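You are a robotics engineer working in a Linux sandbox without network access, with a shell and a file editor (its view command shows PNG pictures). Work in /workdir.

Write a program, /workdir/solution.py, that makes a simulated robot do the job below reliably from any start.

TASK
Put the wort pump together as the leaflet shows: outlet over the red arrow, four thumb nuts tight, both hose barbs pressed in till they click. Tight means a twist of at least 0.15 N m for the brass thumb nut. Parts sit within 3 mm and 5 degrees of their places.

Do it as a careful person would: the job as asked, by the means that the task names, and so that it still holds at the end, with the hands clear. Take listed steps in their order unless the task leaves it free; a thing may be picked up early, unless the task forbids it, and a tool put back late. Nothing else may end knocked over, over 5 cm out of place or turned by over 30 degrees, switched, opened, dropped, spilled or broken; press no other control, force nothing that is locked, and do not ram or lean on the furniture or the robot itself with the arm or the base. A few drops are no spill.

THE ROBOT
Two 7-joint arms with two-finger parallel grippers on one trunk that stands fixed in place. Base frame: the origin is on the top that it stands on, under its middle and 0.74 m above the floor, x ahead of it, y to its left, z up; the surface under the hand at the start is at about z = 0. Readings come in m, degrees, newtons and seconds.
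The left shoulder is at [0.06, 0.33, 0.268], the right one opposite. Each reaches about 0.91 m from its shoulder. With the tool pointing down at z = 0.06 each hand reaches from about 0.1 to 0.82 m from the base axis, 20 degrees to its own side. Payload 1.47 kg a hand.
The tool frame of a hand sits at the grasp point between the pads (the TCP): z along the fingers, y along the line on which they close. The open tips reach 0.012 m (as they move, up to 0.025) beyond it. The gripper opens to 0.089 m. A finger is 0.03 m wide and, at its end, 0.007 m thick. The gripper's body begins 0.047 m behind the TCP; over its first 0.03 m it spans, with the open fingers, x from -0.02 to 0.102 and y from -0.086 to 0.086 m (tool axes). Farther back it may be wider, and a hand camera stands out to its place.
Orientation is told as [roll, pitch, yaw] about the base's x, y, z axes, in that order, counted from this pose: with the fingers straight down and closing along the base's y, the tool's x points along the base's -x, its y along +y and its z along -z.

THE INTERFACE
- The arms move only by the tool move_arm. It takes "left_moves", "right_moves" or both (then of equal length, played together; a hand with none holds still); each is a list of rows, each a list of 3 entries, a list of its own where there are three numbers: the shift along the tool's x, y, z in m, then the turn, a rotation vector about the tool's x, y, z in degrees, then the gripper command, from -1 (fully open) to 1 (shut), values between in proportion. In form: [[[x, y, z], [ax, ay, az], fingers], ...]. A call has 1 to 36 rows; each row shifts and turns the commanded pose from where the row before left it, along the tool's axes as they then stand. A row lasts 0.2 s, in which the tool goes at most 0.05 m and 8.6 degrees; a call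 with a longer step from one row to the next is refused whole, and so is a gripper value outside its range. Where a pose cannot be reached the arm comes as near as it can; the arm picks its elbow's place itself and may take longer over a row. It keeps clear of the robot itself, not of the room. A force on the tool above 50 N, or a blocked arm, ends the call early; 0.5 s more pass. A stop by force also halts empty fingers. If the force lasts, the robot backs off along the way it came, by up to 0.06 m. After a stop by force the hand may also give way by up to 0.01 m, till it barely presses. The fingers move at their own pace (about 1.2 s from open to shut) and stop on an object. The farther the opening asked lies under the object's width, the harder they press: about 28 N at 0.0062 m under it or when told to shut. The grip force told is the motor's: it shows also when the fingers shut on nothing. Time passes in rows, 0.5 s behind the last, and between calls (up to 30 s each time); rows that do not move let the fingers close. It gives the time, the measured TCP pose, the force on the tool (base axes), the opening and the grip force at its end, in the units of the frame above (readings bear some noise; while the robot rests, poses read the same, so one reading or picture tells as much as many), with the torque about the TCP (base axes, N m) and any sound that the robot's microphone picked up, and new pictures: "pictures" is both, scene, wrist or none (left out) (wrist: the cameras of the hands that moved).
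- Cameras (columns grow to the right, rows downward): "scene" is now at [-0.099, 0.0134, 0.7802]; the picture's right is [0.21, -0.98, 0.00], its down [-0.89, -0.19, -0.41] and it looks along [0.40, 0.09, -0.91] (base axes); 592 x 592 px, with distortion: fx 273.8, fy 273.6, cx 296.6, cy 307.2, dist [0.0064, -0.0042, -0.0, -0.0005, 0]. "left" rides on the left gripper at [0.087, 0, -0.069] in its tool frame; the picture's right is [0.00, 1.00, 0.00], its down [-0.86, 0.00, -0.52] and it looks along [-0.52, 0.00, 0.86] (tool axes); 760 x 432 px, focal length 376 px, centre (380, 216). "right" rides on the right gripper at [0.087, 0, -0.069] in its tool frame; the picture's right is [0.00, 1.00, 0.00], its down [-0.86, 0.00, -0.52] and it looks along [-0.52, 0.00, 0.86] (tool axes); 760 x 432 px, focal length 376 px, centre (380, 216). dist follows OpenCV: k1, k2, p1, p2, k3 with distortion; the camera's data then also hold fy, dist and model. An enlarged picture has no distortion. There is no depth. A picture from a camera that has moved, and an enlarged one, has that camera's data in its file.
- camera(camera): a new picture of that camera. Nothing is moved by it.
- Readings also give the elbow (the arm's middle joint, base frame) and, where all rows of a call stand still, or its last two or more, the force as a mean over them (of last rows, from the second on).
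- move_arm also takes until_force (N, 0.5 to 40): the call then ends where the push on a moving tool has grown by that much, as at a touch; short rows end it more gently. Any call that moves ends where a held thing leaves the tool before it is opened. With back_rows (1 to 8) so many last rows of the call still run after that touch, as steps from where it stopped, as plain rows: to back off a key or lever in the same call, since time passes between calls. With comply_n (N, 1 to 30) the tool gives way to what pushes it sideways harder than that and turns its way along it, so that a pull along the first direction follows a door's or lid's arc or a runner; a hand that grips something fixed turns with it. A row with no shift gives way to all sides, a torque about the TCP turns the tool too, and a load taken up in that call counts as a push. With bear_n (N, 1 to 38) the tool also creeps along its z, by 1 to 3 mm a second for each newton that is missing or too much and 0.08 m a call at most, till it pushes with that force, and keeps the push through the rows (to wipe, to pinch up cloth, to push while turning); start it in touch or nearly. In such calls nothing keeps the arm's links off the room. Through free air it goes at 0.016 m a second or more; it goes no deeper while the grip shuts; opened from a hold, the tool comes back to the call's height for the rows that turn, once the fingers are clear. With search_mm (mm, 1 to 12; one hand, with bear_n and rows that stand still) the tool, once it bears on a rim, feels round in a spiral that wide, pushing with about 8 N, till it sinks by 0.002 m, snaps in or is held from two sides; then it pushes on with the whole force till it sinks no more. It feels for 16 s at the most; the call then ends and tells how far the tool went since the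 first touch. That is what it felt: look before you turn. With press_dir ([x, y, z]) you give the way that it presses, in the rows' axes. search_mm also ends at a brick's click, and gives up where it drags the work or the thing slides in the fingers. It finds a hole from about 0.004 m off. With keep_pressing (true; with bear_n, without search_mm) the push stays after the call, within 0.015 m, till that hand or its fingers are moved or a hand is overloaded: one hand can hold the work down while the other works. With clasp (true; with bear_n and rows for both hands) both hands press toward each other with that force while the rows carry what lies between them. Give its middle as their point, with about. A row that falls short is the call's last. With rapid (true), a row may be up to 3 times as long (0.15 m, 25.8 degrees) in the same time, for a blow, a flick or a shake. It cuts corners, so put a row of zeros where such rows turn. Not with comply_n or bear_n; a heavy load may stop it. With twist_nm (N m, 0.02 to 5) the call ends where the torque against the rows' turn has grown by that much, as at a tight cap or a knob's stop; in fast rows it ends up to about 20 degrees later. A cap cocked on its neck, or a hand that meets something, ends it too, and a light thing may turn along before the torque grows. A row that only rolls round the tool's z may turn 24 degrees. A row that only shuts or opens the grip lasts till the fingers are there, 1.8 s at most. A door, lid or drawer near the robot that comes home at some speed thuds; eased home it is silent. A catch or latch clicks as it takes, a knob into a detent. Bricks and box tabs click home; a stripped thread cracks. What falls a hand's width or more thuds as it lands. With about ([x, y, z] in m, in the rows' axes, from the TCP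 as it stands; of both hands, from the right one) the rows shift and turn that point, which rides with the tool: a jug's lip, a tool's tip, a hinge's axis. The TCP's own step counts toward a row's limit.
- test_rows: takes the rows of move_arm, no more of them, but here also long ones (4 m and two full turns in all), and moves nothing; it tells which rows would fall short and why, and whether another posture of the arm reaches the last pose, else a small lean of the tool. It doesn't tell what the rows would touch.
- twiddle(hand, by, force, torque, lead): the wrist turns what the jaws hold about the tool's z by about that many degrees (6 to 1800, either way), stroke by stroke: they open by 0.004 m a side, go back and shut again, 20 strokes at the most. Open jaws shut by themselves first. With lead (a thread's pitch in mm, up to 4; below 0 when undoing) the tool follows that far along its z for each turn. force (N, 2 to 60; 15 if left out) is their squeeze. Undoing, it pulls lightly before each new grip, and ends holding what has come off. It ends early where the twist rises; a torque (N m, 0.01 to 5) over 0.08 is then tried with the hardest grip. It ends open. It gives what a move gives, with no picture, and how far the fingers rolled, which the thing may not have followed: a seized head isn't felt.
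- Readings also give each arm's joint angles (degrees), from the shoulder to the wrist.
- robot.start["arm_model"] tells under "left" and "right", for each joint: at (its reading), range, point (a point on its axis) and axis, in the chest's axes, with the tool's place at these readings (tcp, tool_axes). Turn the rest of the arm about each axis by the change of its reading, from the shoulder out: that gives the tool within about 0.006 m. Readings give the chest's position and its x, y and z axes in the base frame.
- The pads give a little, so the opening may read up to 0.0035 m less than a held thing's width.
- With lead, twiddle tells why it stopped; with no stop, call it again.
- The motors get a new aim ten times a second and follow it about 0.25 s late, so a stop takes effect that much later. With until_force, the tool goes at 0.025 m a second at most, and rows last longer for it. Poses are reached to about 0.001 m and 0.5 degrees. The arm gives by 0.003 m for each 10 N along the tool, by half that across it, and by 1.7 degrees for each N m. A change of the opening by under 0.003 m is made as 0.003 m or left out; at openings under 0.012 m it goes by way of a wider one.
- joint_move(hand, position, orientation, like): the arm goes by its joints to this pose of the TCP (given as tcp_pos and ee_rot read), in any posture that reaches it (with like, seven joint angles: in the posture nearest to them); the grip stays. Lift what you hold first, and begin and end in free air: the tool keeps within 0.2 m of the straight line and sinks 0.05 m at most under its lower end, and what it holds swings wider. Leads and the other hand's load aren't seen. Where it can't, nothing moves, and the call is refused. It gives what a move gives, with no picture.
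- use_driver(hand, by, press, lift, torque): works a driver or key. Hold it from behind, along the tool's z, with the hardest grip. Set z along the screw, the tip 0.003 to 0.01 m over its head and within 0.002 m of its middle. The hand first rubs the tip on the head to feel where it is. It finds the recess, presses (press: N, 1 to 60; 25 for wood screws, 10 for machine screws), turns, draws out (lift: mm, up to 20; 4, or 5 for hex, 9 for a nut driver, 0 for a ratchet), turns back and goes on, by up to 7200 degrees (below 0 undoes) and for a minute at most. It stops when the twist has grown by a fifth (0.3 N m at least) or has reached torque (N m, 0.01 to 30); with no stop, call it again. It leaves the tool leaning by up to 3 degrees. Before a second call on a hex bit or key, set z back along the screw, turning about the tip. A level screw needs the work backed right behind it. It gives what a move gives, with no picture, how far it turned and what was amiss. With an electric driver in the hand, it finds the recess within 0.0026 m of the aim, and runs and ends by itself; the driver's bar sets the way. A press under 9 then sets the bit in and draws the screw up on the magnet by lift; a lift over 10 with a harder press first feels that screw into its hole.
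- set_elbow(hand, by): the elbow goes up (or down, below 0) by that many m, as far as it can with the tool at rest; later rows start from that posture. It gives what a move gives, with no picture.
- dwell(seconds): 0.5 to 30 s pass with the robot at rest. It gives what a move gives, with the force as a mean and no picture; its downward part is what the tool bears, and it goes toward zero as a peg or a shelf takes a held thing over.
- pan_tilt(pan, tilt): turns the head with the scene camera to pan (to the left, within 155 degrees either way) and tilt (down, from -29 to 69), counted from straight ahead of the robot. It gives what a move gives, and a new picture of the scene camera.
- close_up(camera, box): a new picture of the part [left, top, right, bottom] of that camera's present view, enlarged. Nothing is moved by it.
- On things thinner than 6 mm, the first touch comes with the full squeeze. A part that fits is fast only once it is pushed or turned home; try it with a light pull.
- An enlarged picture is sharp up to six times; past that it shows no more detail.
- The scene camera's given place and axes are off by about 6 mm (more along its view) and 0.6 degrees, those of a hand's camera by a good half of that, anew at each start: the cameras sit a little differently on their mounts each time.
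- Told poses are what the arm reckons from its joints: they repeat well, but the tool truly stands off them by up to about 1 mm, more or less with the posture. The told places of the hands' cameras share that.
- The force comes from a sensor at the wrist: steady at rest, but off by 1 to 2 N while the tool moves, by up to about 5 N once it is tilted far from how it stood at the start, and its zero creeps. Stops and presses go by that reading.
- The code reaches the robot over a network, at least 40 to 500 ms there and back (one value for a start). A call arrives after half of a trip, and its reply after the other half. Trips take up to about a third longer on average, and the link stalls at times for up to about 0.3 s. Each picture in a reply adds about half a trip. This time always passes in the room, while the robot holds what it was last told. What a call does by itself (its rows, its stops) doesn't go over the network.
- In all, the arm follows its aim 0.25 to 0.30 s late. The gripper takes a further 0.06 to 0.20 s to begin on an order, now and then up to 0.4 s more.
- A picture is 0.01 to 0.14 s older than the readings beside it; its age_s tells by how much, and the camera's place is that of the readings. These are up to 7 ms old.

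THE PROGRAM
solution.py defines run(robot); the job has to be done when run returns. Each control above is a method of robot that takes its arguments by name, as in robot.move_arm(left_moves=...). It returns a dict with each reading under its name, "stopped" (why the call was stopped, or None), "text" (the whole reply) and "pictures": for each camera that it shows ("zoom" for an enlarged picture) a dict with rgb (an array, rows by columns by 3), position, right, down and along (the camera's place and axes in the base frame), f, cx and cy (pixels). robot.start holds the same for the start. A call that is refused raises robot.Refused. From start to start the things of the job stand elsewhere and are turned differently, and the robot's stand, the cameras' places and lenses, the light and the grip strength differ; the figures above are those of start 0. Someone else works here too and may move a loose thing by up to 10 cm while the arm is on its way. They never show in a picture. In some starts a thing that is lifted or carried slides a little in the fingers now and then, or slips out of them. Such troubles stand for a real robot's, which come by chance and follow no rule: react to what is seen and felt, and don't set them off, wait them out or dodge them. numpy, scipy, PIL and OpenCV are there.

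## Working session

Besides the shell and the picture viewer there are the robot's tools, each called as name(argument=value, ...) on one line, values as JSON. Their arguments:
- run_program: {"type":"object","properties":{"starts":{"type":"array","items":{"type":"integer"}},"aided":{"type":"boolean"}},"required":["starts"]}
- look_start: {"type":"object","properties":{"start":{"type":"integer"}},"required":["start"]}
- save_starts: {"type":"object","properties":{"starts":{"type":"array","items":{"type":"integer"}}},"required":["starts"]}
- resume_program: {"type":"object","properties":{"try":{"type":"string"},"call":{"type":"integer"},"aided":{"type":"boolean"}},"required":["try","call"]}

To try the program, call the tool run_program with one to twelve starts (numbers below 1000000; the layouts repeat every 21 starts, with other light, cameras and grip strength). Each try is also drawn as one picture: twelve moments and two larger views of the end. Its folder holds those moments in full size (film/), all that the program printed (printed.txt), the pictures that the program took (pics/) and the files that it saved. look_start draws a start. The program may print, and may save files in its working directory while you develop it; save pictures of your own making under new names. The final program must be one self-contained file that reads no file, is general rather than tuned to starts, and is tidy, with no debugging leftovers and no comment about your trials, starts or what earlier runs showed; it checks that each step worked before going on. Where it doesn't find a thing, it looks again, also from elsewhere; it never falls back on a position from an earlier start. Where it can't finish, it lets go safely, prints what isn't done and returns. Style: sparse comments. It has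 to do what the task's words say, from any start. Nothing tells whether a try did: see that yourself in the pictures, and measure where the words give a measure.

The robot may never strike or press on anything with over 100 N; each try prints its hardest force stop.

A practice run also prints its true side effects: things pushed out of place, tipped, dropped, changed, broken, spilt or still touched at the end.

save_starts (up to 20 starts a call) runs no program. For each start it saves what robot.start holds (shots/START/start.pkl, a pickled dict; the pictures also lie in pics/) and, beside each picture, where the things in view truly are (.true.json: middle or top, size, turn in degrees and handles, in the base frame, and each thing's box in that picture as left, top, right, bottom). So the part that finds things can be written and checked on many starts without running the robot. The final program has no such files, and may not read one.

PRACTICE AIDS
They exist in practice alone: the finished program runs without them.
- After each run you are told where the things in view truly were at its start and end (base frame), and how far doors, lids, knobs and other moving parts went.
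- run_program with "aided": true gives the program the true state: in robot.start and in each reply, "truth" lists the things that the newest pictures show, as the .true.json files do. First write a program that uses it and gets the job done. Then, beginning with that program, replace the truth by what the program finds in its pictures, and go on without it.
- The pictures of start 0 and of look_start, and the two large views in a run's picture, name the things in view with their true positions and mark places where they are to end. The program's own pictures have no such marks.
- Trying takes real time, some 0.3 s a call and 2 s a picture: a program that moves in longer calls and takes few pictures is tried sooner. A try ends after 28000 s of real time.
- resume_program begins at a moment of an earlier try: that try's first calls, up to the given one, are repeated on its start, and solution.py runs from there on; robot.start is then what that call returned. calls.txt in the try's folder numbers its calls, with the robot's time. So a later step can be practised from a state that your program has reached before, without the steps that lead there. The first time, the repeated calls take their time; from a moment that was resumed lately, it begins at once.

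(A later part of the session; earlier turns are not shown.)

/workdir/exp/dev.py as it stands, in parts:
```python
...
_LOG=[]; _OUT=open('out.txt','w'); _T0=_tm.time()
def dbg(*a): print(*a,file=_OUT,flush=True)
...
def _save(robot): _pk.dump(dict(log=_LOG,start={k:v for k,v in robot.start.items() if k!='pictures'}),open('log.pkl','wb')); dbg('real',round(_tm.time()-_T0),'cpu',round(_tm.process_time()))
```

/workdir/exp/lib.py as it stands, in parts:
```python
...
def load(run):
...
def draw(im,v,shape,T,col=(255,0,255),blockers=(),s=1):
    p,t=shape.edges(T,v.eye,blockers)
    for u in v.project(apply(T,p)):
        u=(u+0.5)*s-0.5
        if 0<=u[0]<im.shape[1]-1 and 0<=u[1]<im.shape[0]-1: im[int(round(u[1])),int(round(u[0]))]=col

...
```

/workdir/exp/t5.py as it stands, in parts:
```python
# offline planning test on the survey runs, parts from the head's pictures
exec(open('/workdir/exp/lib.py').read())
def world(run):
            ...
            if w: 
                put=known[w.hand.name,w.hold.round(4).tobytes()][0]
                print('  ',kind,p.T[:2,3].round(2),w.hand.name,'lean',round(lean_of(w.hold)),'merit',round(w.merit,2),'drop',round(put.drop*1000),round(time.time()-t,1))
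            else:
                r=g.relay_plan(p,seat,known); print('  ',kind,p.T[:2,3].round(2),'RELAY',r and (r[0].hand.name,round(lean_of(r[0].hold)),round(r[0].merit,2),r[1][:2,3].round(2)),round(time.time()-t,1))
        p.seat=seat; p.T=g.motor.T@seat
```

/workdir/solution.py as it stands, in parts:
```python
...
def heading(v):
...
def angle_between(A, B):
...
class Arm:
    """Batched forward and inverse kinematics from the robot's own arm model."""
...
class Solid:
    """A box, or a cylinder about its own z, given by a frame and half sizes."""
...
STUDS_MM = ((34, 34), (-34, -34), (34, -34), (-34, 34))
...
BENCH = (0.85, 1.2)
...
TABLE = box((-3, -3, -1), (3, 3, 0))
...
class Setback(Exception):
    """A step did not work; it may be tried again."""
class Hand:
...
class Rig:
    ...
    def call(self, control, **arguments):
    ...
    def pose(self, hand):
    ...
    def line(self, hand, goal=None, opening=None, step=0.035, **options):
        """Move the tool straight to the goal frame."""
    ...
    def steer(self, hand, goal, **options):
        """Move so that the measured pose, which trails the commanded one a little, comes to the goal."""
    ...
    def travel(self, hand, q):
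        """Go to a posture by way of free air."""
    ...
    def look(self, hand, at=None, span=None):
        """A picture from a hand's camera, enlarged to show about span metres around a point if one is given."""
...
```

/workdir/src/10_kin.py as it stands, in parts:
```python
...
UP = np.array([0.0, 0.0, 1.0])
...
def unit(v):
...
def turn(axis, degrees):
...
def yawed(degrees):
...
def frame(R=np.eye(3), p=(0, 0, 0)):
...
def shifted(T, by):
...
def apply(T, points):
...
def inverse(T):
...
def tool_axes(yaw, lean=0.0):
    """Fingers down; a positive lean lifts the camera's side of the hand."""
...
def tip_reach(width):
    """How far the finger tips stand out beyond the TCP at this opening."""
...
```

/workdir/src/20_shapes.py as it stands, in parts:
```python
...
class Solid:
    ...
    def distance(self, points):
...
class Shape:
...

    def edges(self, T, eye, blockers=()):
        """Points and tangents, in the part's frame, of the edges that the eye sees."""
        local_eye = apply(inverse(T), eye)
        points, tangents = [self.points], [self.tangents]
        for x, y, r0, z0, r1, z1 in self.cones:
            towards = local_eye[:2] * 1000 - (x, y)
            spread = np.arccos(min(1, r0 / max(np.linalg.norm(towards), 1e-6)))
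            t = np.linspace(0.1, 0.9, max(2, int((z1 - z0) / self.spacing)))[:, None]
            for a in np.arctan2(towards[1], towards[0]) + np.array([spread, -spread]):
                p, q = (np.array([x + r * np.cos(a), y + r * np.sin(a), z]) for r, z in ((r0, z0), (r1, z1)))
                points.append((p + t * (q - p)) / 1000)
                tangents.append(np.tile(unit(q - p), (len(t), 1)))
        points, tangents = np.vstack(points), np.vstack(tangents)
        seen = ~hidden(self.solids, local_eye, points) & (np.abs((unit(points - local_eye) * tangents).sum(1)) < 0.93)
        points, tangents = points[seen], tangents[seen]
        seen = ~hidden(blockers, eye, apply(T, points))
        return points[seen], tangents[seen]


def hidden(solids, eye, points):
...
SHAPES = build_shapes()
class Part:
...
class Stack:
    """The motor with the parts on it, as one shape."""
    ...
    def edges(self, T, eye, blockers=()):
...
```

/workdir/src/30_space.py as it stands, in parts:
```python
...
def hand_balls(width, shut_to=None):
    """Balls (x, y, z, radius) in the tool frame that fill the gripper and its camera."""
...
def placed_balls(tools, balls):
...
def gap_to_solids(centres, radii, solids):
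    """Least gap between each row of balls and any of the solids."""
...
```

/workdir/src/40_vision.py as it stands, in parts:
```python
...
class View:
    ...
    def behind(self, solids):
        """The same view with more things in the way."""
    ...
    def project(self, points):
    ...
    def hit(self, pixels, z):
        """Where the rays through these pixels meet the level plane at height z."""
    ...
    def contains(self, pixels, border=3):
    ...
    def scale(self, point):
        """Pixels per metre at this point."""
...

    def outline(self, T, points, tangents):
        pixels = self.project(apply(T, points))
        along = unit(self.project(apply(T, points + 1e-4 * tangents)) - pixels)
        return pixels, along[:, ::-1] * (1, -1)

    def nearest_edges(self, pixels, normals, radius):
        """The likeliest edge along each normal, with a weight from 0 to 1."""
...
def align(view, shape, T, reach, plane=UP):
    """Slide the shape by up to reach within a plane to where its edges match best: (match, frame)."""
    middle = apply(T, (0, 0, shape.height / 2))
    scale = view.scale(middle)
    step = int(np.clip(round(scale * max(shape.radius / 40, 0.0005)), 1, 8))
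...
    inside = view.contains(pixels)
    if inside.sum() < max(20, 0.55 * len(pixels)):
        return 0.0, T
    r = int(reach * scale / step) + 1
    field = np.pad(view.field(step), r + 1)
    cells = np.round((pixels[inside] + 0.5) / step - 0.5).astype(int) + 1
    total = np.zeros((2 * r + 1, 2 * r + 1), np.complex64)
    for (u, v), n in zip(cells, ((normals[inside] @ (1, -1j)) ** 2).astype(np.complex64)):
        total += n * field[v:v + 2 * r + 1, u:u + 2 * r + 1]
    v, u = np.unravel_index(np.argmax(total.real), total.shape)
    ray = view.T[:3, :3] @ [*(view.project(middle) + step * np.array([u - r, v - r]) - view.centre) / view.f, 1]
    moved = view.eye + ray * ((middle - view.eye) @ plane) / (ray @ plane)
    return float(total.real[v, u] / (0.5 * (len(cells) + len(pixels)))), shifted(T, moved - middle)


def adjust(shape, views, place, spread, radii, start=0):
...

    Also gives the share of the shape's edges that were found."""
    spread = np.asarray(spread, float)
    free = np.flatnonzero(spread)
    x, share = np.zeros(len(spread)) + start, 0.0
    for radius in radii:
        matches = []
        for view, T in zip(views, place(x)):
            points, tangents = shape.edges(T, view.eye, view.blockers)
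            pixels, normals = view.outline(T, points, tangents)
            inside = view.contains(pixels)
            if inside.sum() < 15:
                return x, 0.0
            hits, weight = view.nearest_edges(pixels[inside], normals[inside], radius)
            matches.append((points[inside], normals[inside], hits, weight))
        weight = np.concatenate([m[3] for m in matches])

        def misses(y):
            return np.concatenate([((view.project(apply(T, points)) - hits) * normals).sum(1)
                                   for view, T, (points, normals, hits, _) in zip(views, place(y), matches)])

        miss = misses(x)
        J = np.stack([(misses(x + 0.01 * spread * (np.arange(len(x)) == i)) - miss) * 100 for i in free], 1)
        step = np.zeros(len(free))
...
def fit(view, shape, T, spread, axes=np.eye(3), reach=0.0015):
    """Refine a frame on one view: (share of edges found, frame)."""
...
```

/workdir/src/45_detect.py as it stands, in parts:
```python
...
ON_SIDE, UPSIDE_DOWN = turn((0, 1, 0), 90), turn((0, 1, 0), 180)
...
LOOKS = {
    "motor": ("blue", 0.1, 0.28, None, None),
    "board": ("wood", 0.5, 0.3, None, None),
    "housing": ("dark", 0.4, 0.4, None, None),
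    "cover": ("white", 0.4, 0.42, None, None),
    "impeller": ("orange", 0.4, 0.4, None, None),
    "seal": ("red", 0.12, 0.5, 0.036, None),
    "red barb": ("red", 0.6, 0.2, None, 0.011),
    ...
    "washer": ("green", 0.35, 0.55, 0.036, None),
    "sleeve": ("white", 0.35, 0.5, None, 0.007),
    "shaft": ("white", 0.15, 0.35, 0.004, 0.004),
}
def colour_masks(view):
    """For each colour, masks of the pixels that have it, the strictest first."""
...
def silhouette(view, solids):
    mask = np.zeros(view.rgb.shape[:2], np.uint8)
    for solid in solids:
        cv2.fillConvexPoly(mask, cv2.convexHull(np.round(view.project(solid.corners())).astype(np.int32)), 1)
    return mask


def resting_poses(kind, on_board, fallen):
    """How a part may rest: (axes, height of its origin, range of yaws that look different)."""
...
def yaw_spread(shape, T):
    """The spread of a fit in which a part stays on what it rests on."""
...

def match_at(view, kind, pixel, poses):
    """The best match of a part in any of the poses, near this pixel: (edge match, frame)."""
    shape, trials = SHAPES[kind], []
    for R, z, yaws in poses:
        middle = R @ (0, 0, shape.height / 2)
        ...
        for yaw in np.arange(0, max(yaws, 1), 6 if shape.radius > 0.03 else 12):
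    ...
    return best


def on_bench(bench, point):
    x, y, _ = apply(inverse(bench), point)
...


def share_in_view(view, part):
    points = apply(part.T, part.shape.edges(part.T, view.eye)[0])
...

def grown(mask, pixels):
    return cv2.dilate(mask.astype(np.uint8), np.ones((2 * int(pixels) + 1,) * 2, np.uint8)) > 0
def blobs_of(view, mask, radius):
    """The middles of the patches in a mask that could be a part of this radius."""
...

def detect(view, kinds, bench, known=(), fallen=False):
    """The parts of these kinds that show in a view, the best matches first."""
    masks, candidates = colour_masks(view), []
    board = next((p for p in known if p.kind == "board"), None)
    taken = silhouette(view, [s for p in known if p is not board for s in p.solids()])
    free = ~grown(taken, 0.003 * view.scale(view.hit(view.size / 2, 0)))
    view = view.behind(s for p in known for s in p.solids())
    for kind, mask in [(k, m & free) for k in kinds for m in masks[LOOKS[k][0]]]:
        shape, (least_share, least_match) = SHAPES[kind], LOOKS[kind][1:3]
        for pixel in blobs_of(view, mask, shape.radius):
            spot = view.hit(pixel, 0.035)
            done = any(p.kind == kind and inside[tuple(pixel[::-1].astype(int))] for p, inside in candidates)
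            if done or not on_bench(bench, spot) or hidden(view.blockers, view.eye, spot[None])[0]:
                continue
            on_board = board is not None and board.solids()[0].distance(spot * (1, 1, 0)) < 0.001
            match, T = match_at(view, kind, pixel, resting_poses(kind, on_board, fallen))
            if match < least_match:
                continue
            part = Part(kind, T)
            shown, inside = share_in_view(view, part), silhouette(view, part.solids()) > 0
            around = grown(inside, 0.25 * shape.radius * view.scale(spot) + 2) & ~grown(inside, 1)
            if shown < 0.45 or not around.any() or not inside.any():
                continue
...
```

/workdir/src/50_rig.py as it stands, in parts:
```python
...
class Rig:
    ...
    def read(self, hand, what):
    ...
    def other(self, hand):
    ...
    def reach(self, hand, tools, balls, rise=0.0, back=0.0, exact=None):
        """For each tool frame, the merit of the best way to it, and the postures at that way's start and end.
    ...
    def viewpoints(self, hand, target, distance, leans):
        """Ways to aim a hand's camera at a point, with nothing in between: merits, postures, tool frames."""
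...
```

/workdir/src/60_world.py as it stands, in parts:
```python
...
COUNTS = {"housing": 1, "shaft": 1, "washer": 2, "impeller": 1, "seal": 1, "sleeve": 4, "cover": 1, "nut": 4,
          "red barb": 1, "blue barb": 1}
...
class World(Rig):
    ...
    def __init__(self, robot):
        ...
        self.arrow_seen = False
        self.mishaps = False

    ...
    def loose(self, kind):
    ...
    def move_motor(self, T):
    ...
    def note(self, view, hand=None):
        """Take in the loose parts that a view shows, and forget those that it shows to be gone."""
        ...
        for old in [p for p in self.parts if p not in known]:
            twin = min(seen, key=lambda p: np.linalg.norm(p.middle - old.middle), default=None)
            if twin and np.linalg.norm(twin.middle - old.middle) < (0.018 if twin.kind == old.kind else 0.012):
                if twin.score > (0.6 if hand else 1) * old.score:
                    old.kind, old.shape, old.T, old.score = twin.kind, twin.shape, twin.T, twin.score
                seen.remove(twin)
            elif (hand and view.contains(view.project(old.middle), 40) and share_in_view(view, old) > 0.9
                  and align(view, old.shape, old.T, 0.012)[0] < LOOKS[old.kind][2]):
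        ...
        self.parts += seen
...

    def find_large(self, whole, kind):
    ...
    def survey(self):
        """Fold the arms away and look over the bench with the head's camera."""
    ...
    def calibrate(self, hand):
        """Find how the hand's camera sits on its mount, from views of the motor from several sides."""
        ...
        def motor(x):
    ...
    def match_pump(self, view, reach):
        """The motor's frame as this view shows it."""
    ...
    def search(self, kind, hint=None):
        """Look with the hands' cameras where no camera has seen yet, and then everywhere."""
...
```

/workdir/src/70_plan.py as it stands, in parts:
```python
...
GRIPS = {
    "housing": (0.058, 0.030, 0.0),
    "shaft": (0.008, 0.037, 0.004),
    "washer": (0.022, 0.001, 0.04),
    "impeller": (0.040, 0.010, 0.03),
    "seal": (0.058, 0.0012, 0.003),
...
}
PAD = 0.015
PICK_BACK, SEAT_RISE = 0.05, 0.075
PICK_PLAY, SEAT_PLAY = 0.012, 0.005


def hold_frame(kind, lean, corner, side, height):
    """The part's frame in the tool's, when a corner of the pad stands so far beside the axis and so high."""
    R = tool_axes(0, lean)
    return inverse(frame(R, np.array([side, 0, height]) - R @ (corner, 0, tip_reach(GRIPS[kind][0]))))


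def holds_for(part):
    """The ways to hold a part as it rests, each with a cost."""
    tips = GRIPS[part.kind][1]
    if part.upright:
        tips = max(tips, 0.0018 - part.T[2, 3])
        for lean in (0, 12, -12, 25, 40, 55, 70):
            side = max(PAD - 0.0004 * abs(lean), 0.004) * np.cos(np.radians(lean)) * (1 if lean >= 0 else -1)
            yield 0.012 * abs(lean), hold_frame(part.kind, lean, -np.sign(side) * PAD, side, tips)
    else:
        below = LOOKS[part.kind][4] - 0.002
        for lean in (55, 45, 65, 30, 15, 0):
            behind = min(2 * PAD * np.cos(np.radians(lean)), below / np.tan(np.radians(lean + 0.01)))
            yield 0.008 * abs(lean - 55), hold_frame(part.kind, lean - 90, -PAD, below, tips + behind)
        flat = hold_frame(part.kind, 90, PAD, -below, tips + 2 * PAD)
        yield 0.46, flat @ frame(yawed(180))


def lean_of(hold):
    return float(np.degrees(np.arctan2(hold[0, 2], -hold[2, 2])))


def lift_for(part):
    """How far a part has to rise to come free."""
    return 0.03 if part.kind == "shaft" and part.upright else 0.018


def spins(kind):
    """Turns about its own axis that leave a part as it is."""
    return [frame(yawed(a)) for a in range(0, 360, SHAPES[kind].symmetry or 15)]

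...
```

View /workdir/pics/a.png

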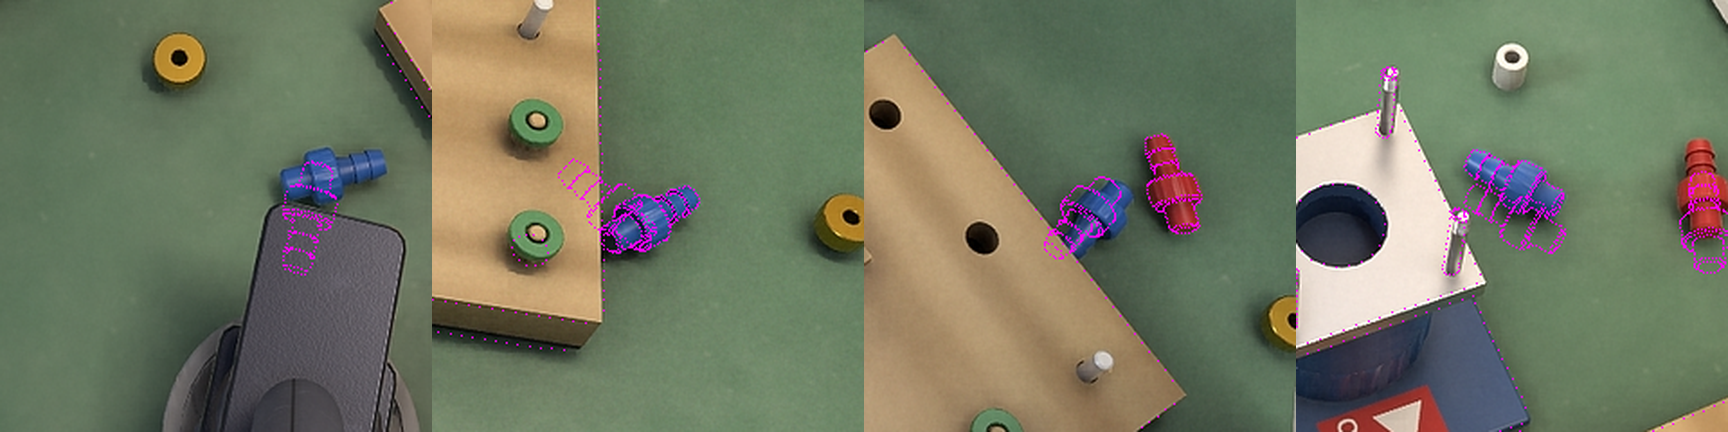

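```bash
cd /workdir && python - <<'E'
s=open('src/20_shapes.py').read()
s=s.replace('''    def edges(self, T, eye, blockers=()):
        """Points and tangents, in the part's frame, of the edges that the eye sees."""
        local_eye = apply(inverse(T), eye)
''','''    def edges(self, eye):
        """Points and tangents of the edges that an eye sees, all in the part's frame."""
''').replace("local_eye","eye")
s=s.replace('''        points, tangents = points[seen], tangents[seen]
        seen = ~hidden(blockers, eye, apply(T, points))
''','')
a=s.index("    def edges(self, T, eye, blockers=()):")
s=s[:a]+'''    def edges(self, eye):
        solids = [[s.at(seat) for s in shape.solids] for shape, seat in self.members]
        points, tangents = [], []
        for i, (shape, seat) in enumerate(self.members):
            p, t = shape.edges(apply(inverse(seat), eye))
            p, t = apply(seat, p), t @ seat[:3, :3].T
            seen = ~hidden([s for group in solids[:i] + solids[i + 1:] for s in group], eye, p)
            points.append(p[seen])
            tangents.append(t[seen])
        return np.vstack(points), np.vstack(tangents)
'''
open('src/20_shapes.py','w').write(s)
s=open('src/40_vision.py').read()
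s=s.replace('''    def outline(self, T, points, tangents):
        pixels = self.project(apply(T, points))
        along = unit(self.project(apply(T, points + 1e-4 * tangents)) - pixels)
        return pixels, along[:, ::-1] * (1, -1)
''','''    def shows(self, points, border=3):
        return self.contains(self.project(points), border) & ~hidden(self.blockers, self.eye, points)

    def outline(self, shape, T):
        """A shape's edge points that show, their pixels and normals, and what share of its edges they are."""
        points, tangents = shape.edges(apply(inverse(T), self.eye))
        shown = self.shows(apply(T, points))
        points, tangents = points[shown], tangents[shown]
        pixels = self.project(apply(T, points))
        along = unit(self.project(apply(T, points + 1e-4 * tangents)) - pixels)
        return points, pixels, along[:, ::-1] * (1, -1), float(shown.mean())
''')
s=s.replace('''    pixels, normals = view.outline(T, *shape.edges(T, view.eye, view.blockers))
    inside = view.contains(pixels)
    if inside.sum() < max(20, 0.55 * len(pixels)):
''','''    _, pixels, normals, shown = view.outline(shape, T)
    if len(pixels) < 15 or shown < 0.25:
''').replace("pixels[inside] + 0.5","pixels + 0.5").replace("((normals[inside] @ (1, -1j))","((normals @ (1, -1j))").replace("total.real[v, u] / (0.5 * (len(cells) + len(pixels)))","total.real[v, u] / len(cells) * np.sqrt(shown)")
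s=s.replace('''            points, tangents = shape.edges(T, view.eye, view.blockers)
            pixels, normals = view.outline(T, points, tangents)
            inside = view.contains(pixels)
            if inside.sum() < 15:
                return x, 0.0
            hits, weight = view.nearest_edges(pixels[inside], normals[inside], radius)
            matches.append((points[inside], normals[inside], hits, weight))
''','''            points, pixels, normals, _ = view.outline(shape, T)
            if len(points) < 12:
                return x, 0.0
            matches.append((points, normals, *view.nearest_edges(pixels, normals, radius)))
''')
open('src/40_vision.py','w').write(s)
s=open('src/45_detect.py').read()
a=s.index("def match_at"); b=s.index("def on_bench")
s=s[:a]+'''def match_at(view, kind, mask, pixel, poses):
    """The part, in one of the poses, that best matches the edges and the mask near this pixel; or None."""
    shape, trials, best = SHAPES[kind], [], None
    least_share, least_match = LOOKS[kind][1:3]
    for R, z, yaws in poses:
        middle = R @ (0, 0, shape.height / 2)
        at = view.hit(pixel, z + (0.01 if kind == "motor" else middle[2])) * (1, 1, 0) + UP * (z + middle[2])
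        for yaw in np.arange(0, max(yaws, 1), 6 if shape.radius > 0.03 else 12):
            T = frame(yawed(yaw) @ R, at - yawed(yaw) @ middle)
            trials.append(align(view, shape, T, 0.9 * max(shape.radius, shape.height / 2)))
    for match, T in sorted(trials, key=lambda trial: -trial[0])[:5]:
        if match < 0.5 * least_match:
            break
        part = Part(kind, fit(view, shape, T, yaw_spread(shape, T), reach=0.05 * shape.radius + 0.001)[1])
        match, shown = align(view, shape, part.T, 0)[0], view.outline(shape, part.T)[3]
        inside = silhouette(view, part.solids())
        around = grown(inside, 0.25 * shape.radius * view.scale(part.middle) + 2) & ~grown(inside, 1)
        if match < least_match or not inside.any() or not around.any():
            continue
        share, spill = mask[inside].mean(), mask[around].mean()
        part.score = match * min(1.0, (share - spill) / (1.5 * least_share))
        if share > max(least_share * shown, 1.7 * spill) and (best is None or part.score > best.score):
            best = part
    return best


'''+s[b:]
a=s.index("def share_in_view"); b=s.index("def grown")
s=s[:a]+s[b:]
a=s.index("def detect")
s=s[:a]+'''def detect(view, kinds, bench, known=(), fallen=False):
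    """The parts of these kinds that show in a view, the best matches first."""
    masks, candidates, found = colour_masks(view), [], []
    board = next((p for p in known if p.kind == "board"), None)
    taken = silhouette(view, [s for p in known if p is not board for s in p.solids()])
    free = ~grown(taken, 0.003 * view.scale(view.hit(view.size / 2, 0)))
    view = view.behind(s for p in known for s in p.solids())
    for kind, mask in [(k, m & free) for k in kinds for m in masks[LOOKS[k][0]]]:
        for pixel in blobs_of(view, mask, SHAPES[kind].radius):
            spot = view.hit(pixel, 0.035)
            done = any(p.kind == kind and inside[tuple(pixel[::-1].astype(int))] for p, inside in candidates)
            if done or not on_bench(bench, spot) or not view.shows(spot[None])[0]:
                continue
            on_board = board is not None and board.solids()[0].distance(spot * (1, 1, 0)) < 0.001
            part = match_at(view, kind, mask, pixel, resting_poses(kind, on_board, fallen))
            if part:
                candidates.append((part, silhouette(view, part.solids())))
    for part, inside in sorted(candidates, key=lambda candidate: -candidate[0].score):
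        if not any((inside & other).sum() > 0.5 * min(inside.sum(), other.sum()) for _, other in found):
            found.append((part, inside))
    return [part for part, _ in found]
'''
s=s.replace("astype(np.int32)), 1)\n    return mask\n","astype(np.int32)), 1)\n    return mask > 0\n")
s=s.replace('"shaft": ("white", 0.15, 0.35','"shaft": ("white", 0.12, 0.25').replace('"housing": ("dark", 0.4, 0.4','"housing": ("dark", 0.4, 0.35').replace('"seal": ("red", 0.12, 0.5','"seal": ("red", 0.12, 0.45').replace('"sleeve": ("white", 0.35, 0.5','"sleeve": ("white", 0.3, 0.5').replace('"impeller": ("orange", 0.4, 0.4','"impeller": ("orange", 0.45, 0.35')
open('src/45_detect.py','w').write(s)
s=open('src/60_world.py').read()
s=s.replace("share_in_view(view, old) > 0.9","view.outline(old.shape, old.T)[3] > 0.9")
s=s.replace('''            twin = min(seen, key=lambda p: np.linalg.norm(p.middle - old.middle), default=None)
            if twin and np.linalg.norm(twin.middle - old.middle) < (0.018 if twin.kind == old.kind else 0.012):
''','''            twin = min(seen, key=lambda p: np.linalg.norm(p.middle - old.middle), default=None)
            same = twin and twin.kind == old.kind
            near = max(0.018, 0.7 * max(2 * old.shape.radius, old.shape.height)) if same else 0.014
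            if twin and np.linalg.norm(twin.middle - old.middle) < near:
''')
s=s.replace('''        self.unseen &= ~view.contains(view.project(self.spots), 25) | hidden(view.blockers, view.eye, self.spots)
''','''        for kind, count in COUNTS.items():
            ranked = self.loose(kind)
            wanted = count - sum(p.kind == kind for p in self.fitted)
            self.parts = [p for p in self.parts if p not in ranked[wanted:] or p.score > 0.7 * ranked[0].score]
        self.unseen &= ~view.shows(self.spots, 25)
''')
open('src/60_world.py','w').write(s)
s=open('exp/lib.py').read()
s=s.replace("    p,t=shape.edges(T,v.eye,blockers)\n    for u in v.project(apply(T,p)):","    for u in v.outline(shape,T)[1]:")
open('exp/lib.py','w').write(s)

s=open('src/70_plan.py').read()
a=s.index("PAD = 0.015")
s=s[:a]+'''PAD = 0.015
PICK_BACK, SEAT_RISE = 0.05, 0.075
PICK_PLAY, SEAT_PLAY = 0.010, 0.005


@dataclass
class Hold:
    """How a part sits in the jaws: its frame in the tool's."""
    T: np.ndarray
    width: float
    cost: float = 0.0

    @property
    def lean(self):
        return float(np.degrees(np.arccos(np.clip(-self.T[2, 2], -1, 1))))


@dataclass
class Way:
    """A way for a hand to come down on a part, or with one."""
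    hand: Hand
    hold: Hold
    tool: np.ndarray
    postures: np.ndarray
    merit: float
    drop: float = 0.0


def tool_over(yaw, lean, width, beside, height):
    """A tool frame whose pads have their lowest corner at this height and this far beside the z axis."""
    R, side = tool_axes(yaw, lean), 1 if lean >= 0 else -1
    return frame(R, yawed(yaw) @ (side * beside, 0, height) - R @ (-side * PAD, 0, tip_reach(width)))


def upright_holds(part):
    width, tips, _ = GRIPS[part.kind]
    yaws = {"housing": (0, 15, -15, 180, 165, 195), "cover": (0, 22, 45, 68)}.get(part.kind, (0,))
    for lean in (0, 12, -12, 25, 40, 55, 70):
        beside = max(PAD - 0.0004 * abs(lean), 0.004) * np.cos(np.radians(lean))
        for yaw in yaws:
            tool = tool_over(yaw, lean, width, beside, max(tips, 0.0018 - part.T[2, 3]))
            yield Hold(inverse(tool), width, 0.012 * abs(lean))


def lying_holds(part):
    """Holds across a part that lies on its side, and from end to end."""
    width, tips, _ = GRIPS[part.kind]
    radius, length = LOOKS[part.kind][4], part.shape.height
    rest = frame(ON_SIDE, radius * UP)
    for yaw, lean, cost in [(0, a, 0.008 * abs(a - 55)) for a in (55, 45, 65, 30, 15, 0, -12)] + [
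            (180, a, 0.46 + 0.02 * abs(a)) for a in (0, -12, 15, 30, 50)]:
        slope = np.radians(abs(lean) + 0.01)
        gentle = min(2 * PAD * np.cos(slope), (radius - 0.002) / np.tan(slope))
        toward_foot = gentle if (yaw == 0) == (lean >= 0) else (radius - 0.002) * np.tan(slope)
        for slide in (0, 0.004, -0.01):
            tool = shifted(tool_over(yaw, lean, width, 0, 0.002), (tips + slide + toward_foot, 0, 0))
            yield Hold(inverse(tool) @ rest, width, cost + 30 * abs(slide))
    for yaw, lean in [(y, a) for y in (90, -90) for a in (0, -12, 15, 30, 50)] if length > 0.03 else []:
        tool = shifted(tool_over(yaw, lean, length, PAD - 0.00028 * abs(lean), 0.002), (length / 2, 0, 0))
        yield Hold(inverse(tool) @ rest, length, 0.8)


def holds_on(part):
    return list(upright_holds(part) if part.upright else lying_holds(part))


def lift_for(part):
    """How far a part has to rise to come free."""
    return 0.03 if part.kind == "shaft" and part.upright else 0.018


def spins(kind, T):
    """Frames in which a part looks and rests just as in this one."""
    if T[2, 2] > 0.9:
        return [T @ frame(yawed(a)) for a in range(0, 360, SHAPES[kind].symmetry or 15)]
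    return [T] + [T @ frame(turn((1, 0, 0), 180), UP * SHAPES[kind].height)] * (kind in ("sleeve", "shaft"))


class Planner(World):
    def ways_to_take(self, hand, part, hold):
        """Ways to take the part with this hold, the best first."""
        tools = [T @ inverse(hold.T) for T in spins(part.kind, part.T)]
        balls = hand_balls(hold.width + PICK_PLAY, hold.width)
        merits, postures = self.reach(hand, tools, balls, lift_for(part), PICK_BACK, part)
        return [Way(hand, hold, tools[k], postures[k], merits[k] - hold.cost)
                for k in np.argsort(-merits) if np.isfinite(merits[k])]

    def ways_to_put(self, hand, kind, hold, place, drop=0.0):
        """Ways to bring a part with this hold to a place, or as near above it as the fingers can go."""
        balls = hand_balls(hold.width + SEAT_PLAY, hold.width)
        tools = np.array([T @ inverse(hold.T) for T in spins(kind, place)])
        drops, solids = np.zeros(len(tools)), self.solids() + [TABLE]
        while drops.max() < drop - 1e-6:
            tight = gap_to_solids(placed_balls(tools, balls), balls[:, 3], solids) < 0.0008
            if not tight.any():
                break
            tools[tight, 2, 3] += 0.001
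            drops += 0.001 * tight
        merits, postures = self.reach(hand, tools, balls, SEAT_RISE - drops.min())
        merits -= 25 * (drops - drops.min())
        return [Way(hand, hold, tools[k], postures[k], merits[k], drops[k])
                for k in np.argsort(-merits) if np.isfinite(merits[k])]

    def ways_to_seat(self, hand, kind, hold, seat):
        if hold.width != GRIPS[kind][0] or hold.lean > (4 if kind == "nut" else 95):
            return []
        return self.ways_to_put(hand, kind, hold, self.motor.T @ seat, GRIPS[kind][2])

    def direct_plan(self, part, seat, known):
        """The best way to take a part so that the same hand can seat it; known keeps the ways to seat it."""
        best = None
        for hold in sorted(holds_on(part), key=lambda hold: hold.cost):
            for hand in self.hands if best is None or best.merit < 1.7 - hold.cost else []:
                key = hand.name, hold.T.round(4).tobytes()
                ways = self.ways_to_take(hand, part, hold) if known.get(key, True) else []
                if ways and key not in known:
                    known[key] = self.ways_to_seat(hand, part.kind, hold, seat)
                if ways and known[key]:
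                    ways[0].merit += known[key][0].merit - 0.15 * (not hand.calibrated)
                    best = ways[0] if best is None or ways[0].merit > best.merit else best
        return best

    def free_spots(self, part):
        """Places on the bench with room for the part, well apart, the handiest for both arms first."""
        spots = self.spots[~self.unseen] * (1, 1, 0)
        room = gap_to_solids(spots[:, None] + 0.01 * UP, np.zeros(1), self.solids())
        reaches = np.array([np.linalg.norm(spots - hand.arm.base, axis=1) for hand in self.hands])
        inner = np.abs(apply(inverse(self.bench), spots)[:, :2] + (BENCH[0] / 2, 0)) < np.array(BENCH) / 2 - 0.08
        merit = (3 * np.minimum(room, 0.08) - np.abs(reaches - 0.45).max(0)
                 - 0.5 * np.linalg.norm(spots - self.motor.T[:3, 3], axis=1))
        chosen = []
        for k in np.argsort(-merit):
            if (len(chosen) < 12 and inner[k].all() and room[k] > 1.8 * part.shape.radius + 0.02
                    and all(np.linalg.norm(spots[k] - spot) > 0.07 for spot in chosen)):
                chosen.append(spots[k])
        return chosen

    def layovers(self, part, spot):
        """Frames in which the part can be set down on a spot."""
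        if part.kind == "shaft" or "barb" in part.kind:
            R, z, yaws = ON_SIDE, LOOKS[part.kind][4], 360
        else:
            R, z, yaws = np.eye(3), 0, part.shape.symmetry
        middle = R @ (0, 0, part.shape.height / 2) * (1, 1, 0)
        return [frame(yawed(yaw) @ R, spot + z * UP - yawed(yaw) @ middle) for yaw in range(0, max(yaws, 1), 45)]

    def relay_plan(self, part, seat, known):
        """A way to take a part, and a place to set it down from which it can be seated."""
        takes, best = [], None
        for hand in self.hands:
            ways = [way for hold in holds_on(part) for way in self.ways_to_take(hand, part, hold)[:1]]
            takes += sorted(ways, key=lambda way: -way.merit)[:3]
        for tried, spot in enumerate(self.free_spots(part) if takes else []):
            for place in self.layovers(part, spot):
                puts = [(way.merit + put.merit, way) for way in takes
                        for put in self.ways_to_put(way.hand, part.kind, way.hold, place, 0.006)[:1]]
                onward = self.direct_plan(Part(part.kind, place), seat, known) if puts else None
                if onward:
                    merit, way = max(puts, key=lambda put: put[0])
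                    if best is None or merit + onward.merit > best[0]:
                        best = merit + onward.merit, way, place
            if best and tried:
                break
        return best and best[1:]
'''
open('src/70_plan.py','w').write(s)
s=open('exp/t5.py').read()
s=s.replace("w.hold.round(4)","w.hold.T.round(4)").replace("lean_of(w.hold)","w.hold.lean").replace("lean_of(r[0].hold)),","r[0].hold.lean),r[0].hold.width,").replace("p.T[:2,3].round(2)","p.middle[:2].round(2)")
open('exp/t5.py','w').write(s)
E
(python exp/t5.py 007_start{0,4,16,32,2} > /tmp/o1 2>&1) & python exp/t5.py 007_start{6,12,22,24,26} > /tmp/o2 2>&1; wait; cat /tmp/o1 /tmp/o2 | grep -E "motor|barb|none|None|rror|line"
```

```text
007_start0 motor [0.25 0.16] {}
   blue barb [ 0.24 -0.16] left lean 75 merit 1.0 drop 0 0.8
   red barb [ 0.01 -0.13] left lean 35 merit 1.3 drop 0 0.8
007_start4 motor [0.21 0.21] {}
   blue barb [0.11 0.  ] right lean 35 merit 1.22 drop 0 1.2
   red barb [ 0.29 -0.22] left lean 60 merit 0.9 drop 0 3.2
007_start16 motor [0.37 0.18] {'impeller': 0, 'sleeve': 3}
   impeller none
   sleeve none
   blue barb [ 0.42 -0.17] right lean 75 merit 1.03 drop 0 0.4
   red barb [0.25 0.1 ] left lean 35 merit 1.27 drop 0 1.4
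007_start32 motor [0.28 0.09] {}
   blue barb [ 0.21 -0.22] left lean 90 merit 0.49 drop 0 0.8
   red barb [ 0.23 -0.26] left lean 75 merit 0.87 drop 0 1.6
007_start2 motor [0.34 0.23] {}
   blue barb [0.5  0.28] left lean 60 merit 1.07 drop 0 0.7
   red barb [ 0.45 -0.22] left lean 75 merit 1.08 drop 0 1.4
007_start6 motor [0.22 0.16] {}
   blue barb [0.08 0.12] right lean 90 merit 0.79 drop 0 1.0
   red barb [ 0.31 -0.02] left lean 35 merit 1.41 drop 0 0.8
007_start12 motor [0.27 0.12] {'impeller': 0}
   impeller none
   blue barb [0.18 0.21] right lean 90 merit 0.71 drop 0 1.2
   red barb [ 0.34 -0.08] right lean 45 merit 0.96 drop 0 3.1
007_start22 motor [0.28 0.16] {'sleeve': 6}
   blue barb [0.35 0.1 ] RELAY ('left', 90, 0.045, np.float64(-0.2), array([0.46, 0.12])) 12.2
   red barb [0.38 0.02] left lean 60 merit 1.07 drop 0 1.8
007_start24 motor [ 0.34 -0.03] {'nut': 3}
   nut none
   blue barb [ 0.29 -0.36] right lean 35 merit 1.2 drop 0 0.9
   red barb [ 0.47 -0.22] right lean 35 merit 1.33 drop 0 1.4
007_start26 motor [ 0.2  -0.09] {'red barb': 0}
   blue barb [ 0.34 -0.55] right lean 60 merit 1.08 drop 0 1.1
   red barb none
```

```bash
cd /workdir && cat > src/80_handle.py <<'E'


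# ---------------------------------------------------------------- taking and placing

def nearest_turn(kind, place, hold, tool):
    """The tool frame nearest to this one that puts the held part in its place."""
    now = inverse(place) @ tool @ hold.T
    yaw = np.degrees(np.arctan2(now[1, 0] - now[0, 1], now[0, 0] + now[1, 1]))
    symmetry = SHAPES[kind].symmetry
    yaw = symmetry * round(yaw / symmetry) if symmetry else yaw
    return place @ frame(yawed(yaw)) @ inverse(hold.T)


class Handler(Planner):
    def measure(self, hand, part):
        """Find a loose part closely, in an enlarged picture."""
        shape = part.shape
        view = self.look(hand, part.middle, 1.3 * max(2.9 * shape.radius, shape.height) + 0.016)
        view = view.behind(s for other in self.parts if other is not part for s in other.solids())
        match, T = align(view, shape, part.T, 0.007)
        share, T = fit(view, shape, T, yaw_spread(shape, T), reach=0.002)
        dbg("measure", part.kind, round(match, 2), round(share, 2), T[:3, 3].round(4), round(heading(T[:3, 0]), 1))
        keep(view, shape, T, "measure")
        if share < 0.4:
            part.score *= 0.5
            raise Setback(f"the {part.kind} does not look as it should")
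        part.T = T

    def take(self, part, way):
        hand, hold = way.hand, way.hold
        self.travel(hand, way.postures[0], way.postures[1:])
        self.note(self.look(hand), hand)
        if part not in self.parts:
            raise Setback(f"the {part.kind} is no longer there")
        self.line(hand, opening=hold.width + PICK_PLAY)
        self.measure(hand, part)
        ways = [w for w in self.ways_to_take(hand, part, hold) if angle_between(w.tool, way.tool) < 20
                and np.linalg.norm(w.tool[:3, 3] - way.tool[:3, 3]) < 0.03]
        if not ways:
            raise Setback(f"the {part.kind} lies otherwise than it seemed")
        tool = min(ways, key=lambda w: angle_between(w.tool, way.tool)).tool
        above = shifted(tool, lift_for(part) * UP)
        self.line(hand, above @ frame(p=(0, 0, -0.6 * PICK_BACK)))
        try:
            self.glide(hand, above, 0.005, steer=False)
            self.glide(hand, tool, 0.004)
            self.settle(hand, tool)
            self.line(hand, opening=hold.width - 0.002 if part.kind == "seal" else 0)
            if not self.holds(hand, hold.width):
                self.line(hand, opening=hold.width + PICK_PLAY)
                raise Setback(f"the jaws did not close on the {part.kind}")
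            self.parts.remove(part)
            offset = (inverse(self.pose(hand)) @ tool)[:3, 3] * (1, 0, 1)
            hand.load, hand.hold = part, Hold(shifted(hold.T, offset), hold.width)
        finally:
            self.line(hand, above, step=0.008)
            self.line(hand, above @ frame(p=(0, 0, -PICK_BACK)), step=0.02)
        self.check_load(hand)

    def glide(self, hand, goal, step, steer=True):
        """A move in which nothing should be touched."""
        reply = (self.steer if steer else self.line)(hand, goal, step=step, until_force=7)
        if reply["stopped"] or np.linalg.norm(self.pose(hand)[:3, 3] - goal[:3, 3]) > 0.004:
            raise Setback(f"the {hand.name} hand did not get where it should: {reply['stopped']}")

    def settle(self, hand, goal, point=(0, 0, 0.02)):
        """Correct the pose until a point of the tool is where the goal has it."""
        for _ in range(2):
            if np.linalg.norm(apply(self.pose(hand), point) - apply(goal, point)) > 0.00025:
                self.steer(hand, goal)

    def holds(self, hand, width):
        return width - 0.0048 < self.width(hand) < width + 0.002

    def check_load(self, hand):
        if not self.holds(hand, hand.hold.width):
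            raise self.lose_load(hand)

    def lose_load(self, hand):
        kind, hand.load, hand.hold = hand.load.kind, None, None
        self.mishaps = True
        self.hint = self.pose(hand)[:3, 3] * (1, 1, 0)
        self.unseen |= np.linalg.norm(self.spots - self.hint, axis=1) < 0.25
        return Setback(f"the {kind} has left the {hand.name} hand")

    def measure_load(self, hand):
        """Find how the part sits in the jaws."""
        shape, tool = hand.load.shape, self.pose(hand)
        T = tool @ hand.hold.T
        span = 1.25 * max(2.9 * shape.radius, shape.height) + 0.014
        view = self.look(hand, apply(T, (0, 0, shape.height / 2)), span)
        spread = (0.001, 0.0005, 0.001, 0.4, 2.5, 1.5)
        match, start = align(view, shape, T, 0.006, tool[:3, 0])
        share, T = fit(view, shape, T if np.linalg.norm(start - T) < 0.0015 else start, spread, tool[:3, :3], 0.002)
        hold = inverse(tool) @ T
        dbg("in hand", hand.load.kind, round(match, 2), round(share, 2), "shift", ((hold - hand.hold.T)[:3, 3] * 1000).round(2),
            "turn", Rotation.from_matrix(hold[:3, :3] @ hand.hold.T[:3, :3].T).as_rotvec(degrees=True).round(2))
        keep(view, shape, T, "load")
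        if share < 0.35:
            raise Setback(f"the {hand.load.kind} does not show in the jaws as it should")
        hand.hold = Hold(hold, hand.hold.width)

    def sight_pump(self, hand):
        """Find the pump closely, as this hand reckons places in its present posture."""
        view = self.look(hand, apply(self.motor.T, (0, 0, 0.1)), 0.15)
        if hand.load:
            view = view.behind(Part(hand.load.kind, self.pose(hand) @ hand.hold.T).solids(0.002))
        T = self.match_pump(view, 0.012)
        dbg("pump", (T[:3, 3] * 1000).round(2), Rotation.from_matrix(T[:3, :3]).as_euler("xyz", degrees=True).round(2))
        keep(view, Stack(self.fitted), T, "pump")
        self.move_motor(T)
        return view

    def let_go(self, hand, place):
        """Open the jaws a little and rise clear of the part."""
        part, width = hand.load, hand.hold.width
        part.T, part.score, hand.load, hand.hold = place, 1.0, None, None
        self.line(hand, opening=width + SEAT_PLAY)
        self.line(hand, shifted(hand.aim, 0.04 * UP), step=0.01)
        self.line(hand, shifted(hand.aim, 0.03 * UP))
        self.parts.append(part)
        return part

    def set_down(self, hand, place):
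        kind = hand.load.kind
        ways = self.ways_to_put(hand, kind, hand.hold, place, 0.008)
        if not ways:
            raise Setback(f"no way to set the {kind} down")
        self.travel(hand, ways[0].postures[0], ways[0].postures[1:])
        self.check_load(hand)
        self.line(hand, shifted(ways[0].tool, 0.02 * UP))
        self.steer(hand, shifted(ways[0].tool, -0.0005 * UP), step=0.0025, until_force=4)
        self.let_go(hand, place)
E
cat > src/90_job.py <<'E'


# ---------------------------------------------------------------- the job

def seat_at(x, y, z):
    return frame(p=np.array([x, y, z]) / 1000)


# The leaflet's steps: the part, its seat on the motor, and how far above the seat it meets what guides it.
STEPS = [
    ("housing", seat_at(0, 0, 66), 0.043),
    ("shaft", seat_at(0, 0, 68), 0.014),
    ("washer", seat_at(0, 0, 77), 0.048),
    ("impeller", seat_at(0, 0, 82), 0.043),
    ("washer", seat_at(0, 0, 105), 0.020),
    ("seal", seat_at(0, 0, 106), 0.006),
    *(("sleeve", seat_at(x, y, 94), 0.037) for x, y in STUDS_MM),
    ("cover", seat_at(0, 0, 112), 0.019),
    *(("nut", seat_at(x, y, 120), 0.011) for x, y in STUDS_MM),
    ("blue barb", seat_at(0, 0, 128), 0.012),
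    ("red barb", seat_at(62, 0, 104), 0.012),
]


class Job(Handler):
    def fetch(self, kind, seat):
        """Get a part of this kind into a hand that can seat it."""
        for _ in range(4):
            if not self.loose(kind):
                self.search(kind, self.hint)
            self.hint, known = None, {}
            wanted = COUNTS[kind] - sum(part.kind == kind for part in self.fitted)
            parts = self.loose(kind)[:wanted]
            plans = [(way, part, None) for part in parts for way in [self.direct_plan(part, seat, known)] if way]
            if not plans:
                plans = [(plan[0], parts[0], plan[1]) for plan in [self.relay_plan(parts[0], seat, known)] if plan]
            if not plans:
                raise Setback(f"no way to take the {kind}")
            way, part, layover = max(plans, key=lambda plan: plan[0].merit)
            dbg("plan", kind, way.hand.name, "lean", round(way.hold.lean), "merit", round(way.merit, 2), layover is not None)
            if not way.hand.calibrated:
                self.calibrate(way.hand)
                continue
            self.take(part, way)
            if layover is None:
                return way.hand
            self.set_down(way.hand, layover)
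        raise Setback(f"the {kind} could not be brought to the pump")

    def insert(self, hand, seat, entry):
        kind = hand.load.kind
        ways = self.ways_to_seat(hand, kind, hand.hold, seat)
        if not ways:
            raise Setback(f"no way to seat the {kind} as it is held")
        way = ways[0]
        self.travel(hand, way.postures[0], way.postures[1:])
        self.check_load(hand)
        self.measure_load(hand)
        view = self.sight_pump(hand)
        place = self.motor.T @ seat
        if kind in ("washer", "impeller"):
            place = self.over_shaft(hand, place)
        tool = nearest_turn(kind, place, hand.hold, self.pose(hand))
        mouth = shifted(tool, (entry + 0.003) * UP)
        self.glide(hand, mouth, 0.005)
        self.settle(hand, mouth, hand.hold.T[:3, 3])
        reply = self.steer(hand, shifted(tool, (way.drop - 0.001) * UP), step=0.002, until_force=5)
        left = self.pose(hand)[2, 3] - tool[2, 3]
        dbg("inserted", kind, "left", round(left * 1000, 2), "drop", way.drop, reply["stopped"])
        keep(self.look(hand, place[:3, 3] + 0.02 * UP, 0.12), hand.load.shape, self.pose(hand) @ hand.hold.T, "down")
        return left - way.drop

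    def over_shaft(self, hand, place):
        shaft = next(part for part in self.fitted if part.kind == "shaft")
        view = self.look(hand, apply(shaft.T, (0, 0, 0.04)), 0.04)
        view = view.behind(s for part in self.fitted if part is not shaft for s in part.solids())
        view = view.behind(Part(hand.load.kind, self.pose(hand) @ hand.hold.T).solids(0.001))
        match, T = align(view, shaft.shape, shaft.T, 0.004)
        share, T = fit(view, shaft.shape, T, (0.002, 0.002, 0, 0, 0, 0), reach=0.0008)
        dbg("shaft", round(match, 2), round(share, 2), ((T - shaft.T)[:3, 3] * 1000).round(2))
        keep(view, shaft.shape, T, "shaft")
        return shifted(place, apply(T, (0, 0, 0.048)) * (1, 1, 0) - place[:3, 3] * (1, 1, 0))

    def step(self, kind, seat, entry):
        hand = self.fetch(kind, seat)
        self.insert(hand, seat, entry)
        part = self.let_go(hand, self.motor.T @ seat)
        part.seat = seat
        merits, postures, _ = self.viewpoints(hand, part.middle, 0.17, (15, 30))
        self.travel(hand, postures[np.argmax(merits)])
        keep(self.look(hand, part.middle, 0.09), part.shape, part.T, "after")
E
sed -i 's/        self.mishaps = False/        self.mishaps, self.hint = False, None/' src/60_world.py
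cat >> exp/dev.py <<'E'
import os as _os
_os.makedirs('ov',exist_ok=True)
def keep(view,shape,T,tag):
    im=view.rgb.copy()
    for u in view.outline(shape,T)[1]: im[int(round(u[1])),int(round(u[0]))]=(255,0,255)
    cv2.imwrite(f'ov/{len(_LOG):03d}_{tag}.jpg',im[...,::-1],[1,92])
    _LOG[-1].setdefault('fits',[]).append(dict(tag=tag,T=T.copy(),blockers=[(type(b).__name__,dict(b.__dict__)) for b in view.blockers]))
def tell():
    t=next((e['truth'] for e in _LOG[::-1] if e['truth']),[]); m=[x for x in t if x['name']=='pump motor']
    dbg('TRUTH',[(x['name'].split()[-1],x['centre'],x['foot_top_z'],x['yaw'],x['tilt']) for x in t if x['foot_top_z'][1]>0.06])
def snapshot(g,i):
    def enc(p): return dict(kind=p.kind,T=p.T,score=p.score,seat=p.seat)
    d={k:v for k,v in g.__dict__.items() if k not in('robot','state','hands','parts','motor','board','room')}
    d['parts']=[enc(p) for p in g.parts]; d['room']=[dict(s.__dict__) for s in g.room]; d['step']=i
    d['hands']=[{k:v for k,v in h.__dict__.items() if k not in('arm','load','hold')} for h in g.hands]
    d['start']={k:_START[k] for k in('arm_model','chest position')}
    _pk.dump(d,open(f'state_{i:02d}_call{len(_LOG)+_BASE}.pkl','wb'))
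_BASE=0; _START=None
def restore(robot,cls,blob):
    global _BASE,_START
    import base64,zlib
    d,_BASE=_pk.loads(zlib.decompress(base64.b64decode(blob))); _START=d.pop('start')
    g=cls.__new__(cls); g.robot,g.state=robot,robot.start; g.hands=[]
    for hd in d.pop('hands'):
        h=Hand.__new__(Hand); h.__dict__.update(hd); h.arm=Arm(_START['arm_model'][h.name],np.array(_START['chest position'])); h.load=h.hold=None; g.hands.append(h)
    g.parts=[]
    for e in d.pop('parts'):
        p=Part(e['kind'],e['T']); p.score,p.seat=e['score'],e['seat']; g.parts.append(p)
    g.motor,g.board=[next(p for p in g.parts if p.kind==k) for k in('motor','board')]
    g.room=[]
    for e in d.pop('room'): s=Solid.__new__(Solid); s.__dict__.update(e); g.room.append(s)
    i=d.pop('step'); g.__dict__.update(d); return g,i
E
cat > exp/e5.py <<'E'
def run(robot):
    global _START
    try:
        if STATE: g,first=restore(robot,Job,STATE)
        else:
            _START=robot.start; g=Job(robot); g.survey(); first=0
            dbg([(p.kind,p.middle.round(3).tolist(),round(p.score,2)) for p in g.parts])
            g.calibrate(min(g.hands,key=lambda h:abs(np.linalg.norm(h.arm.base-g.motor.T[:3,3])-0.42)))
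        for i,s in list(enumerate(STEPS))[first:LAST]:
            snapshot(g,i); dbg('=== step',i,s[0]); g.step(*s); tell()
        snapshot(g,LAST)
    except Exception: dbg(_tb.format_exc()); print('ERR')
    try: dbg('mounts',[(h.mount[:3,3]*1000).round(2) for h in g.hands])
    except Exception: pass
    _save(robot)
E
cat > build.py <<'E'
"""python build.py EXP LAST [state.pkl] -> development solution.py"""
import sys,glob,pickle,zlib,base64,re
src=''.join(open(f).read() for f in sorted(glob.glob('/workdir/src/[1-9]*.py')))
state=None
if len(sys.argv)>3:
    f=sys.argv[3]; call=int(re.search(r'call(\d+)',f).group(1)); state=base64.b64encode(zlib.compress(pickle.dumps((pickle.load(open(f,'rb')),call)))).decode(); print('resume at call',call)
out=src+open('/workdir/exp/dev.py').read()+f'\nLAST={sys.argv[2]}\nSTATE={state!r}\n'+open(f'/workdir/exp/{sys.argv[1]}.py').read()
compile(out,'solution.py','exec'); open('/workdir/solution.py','w').write(out)
E
python build.py e5 2
```

```text
(no output)
```

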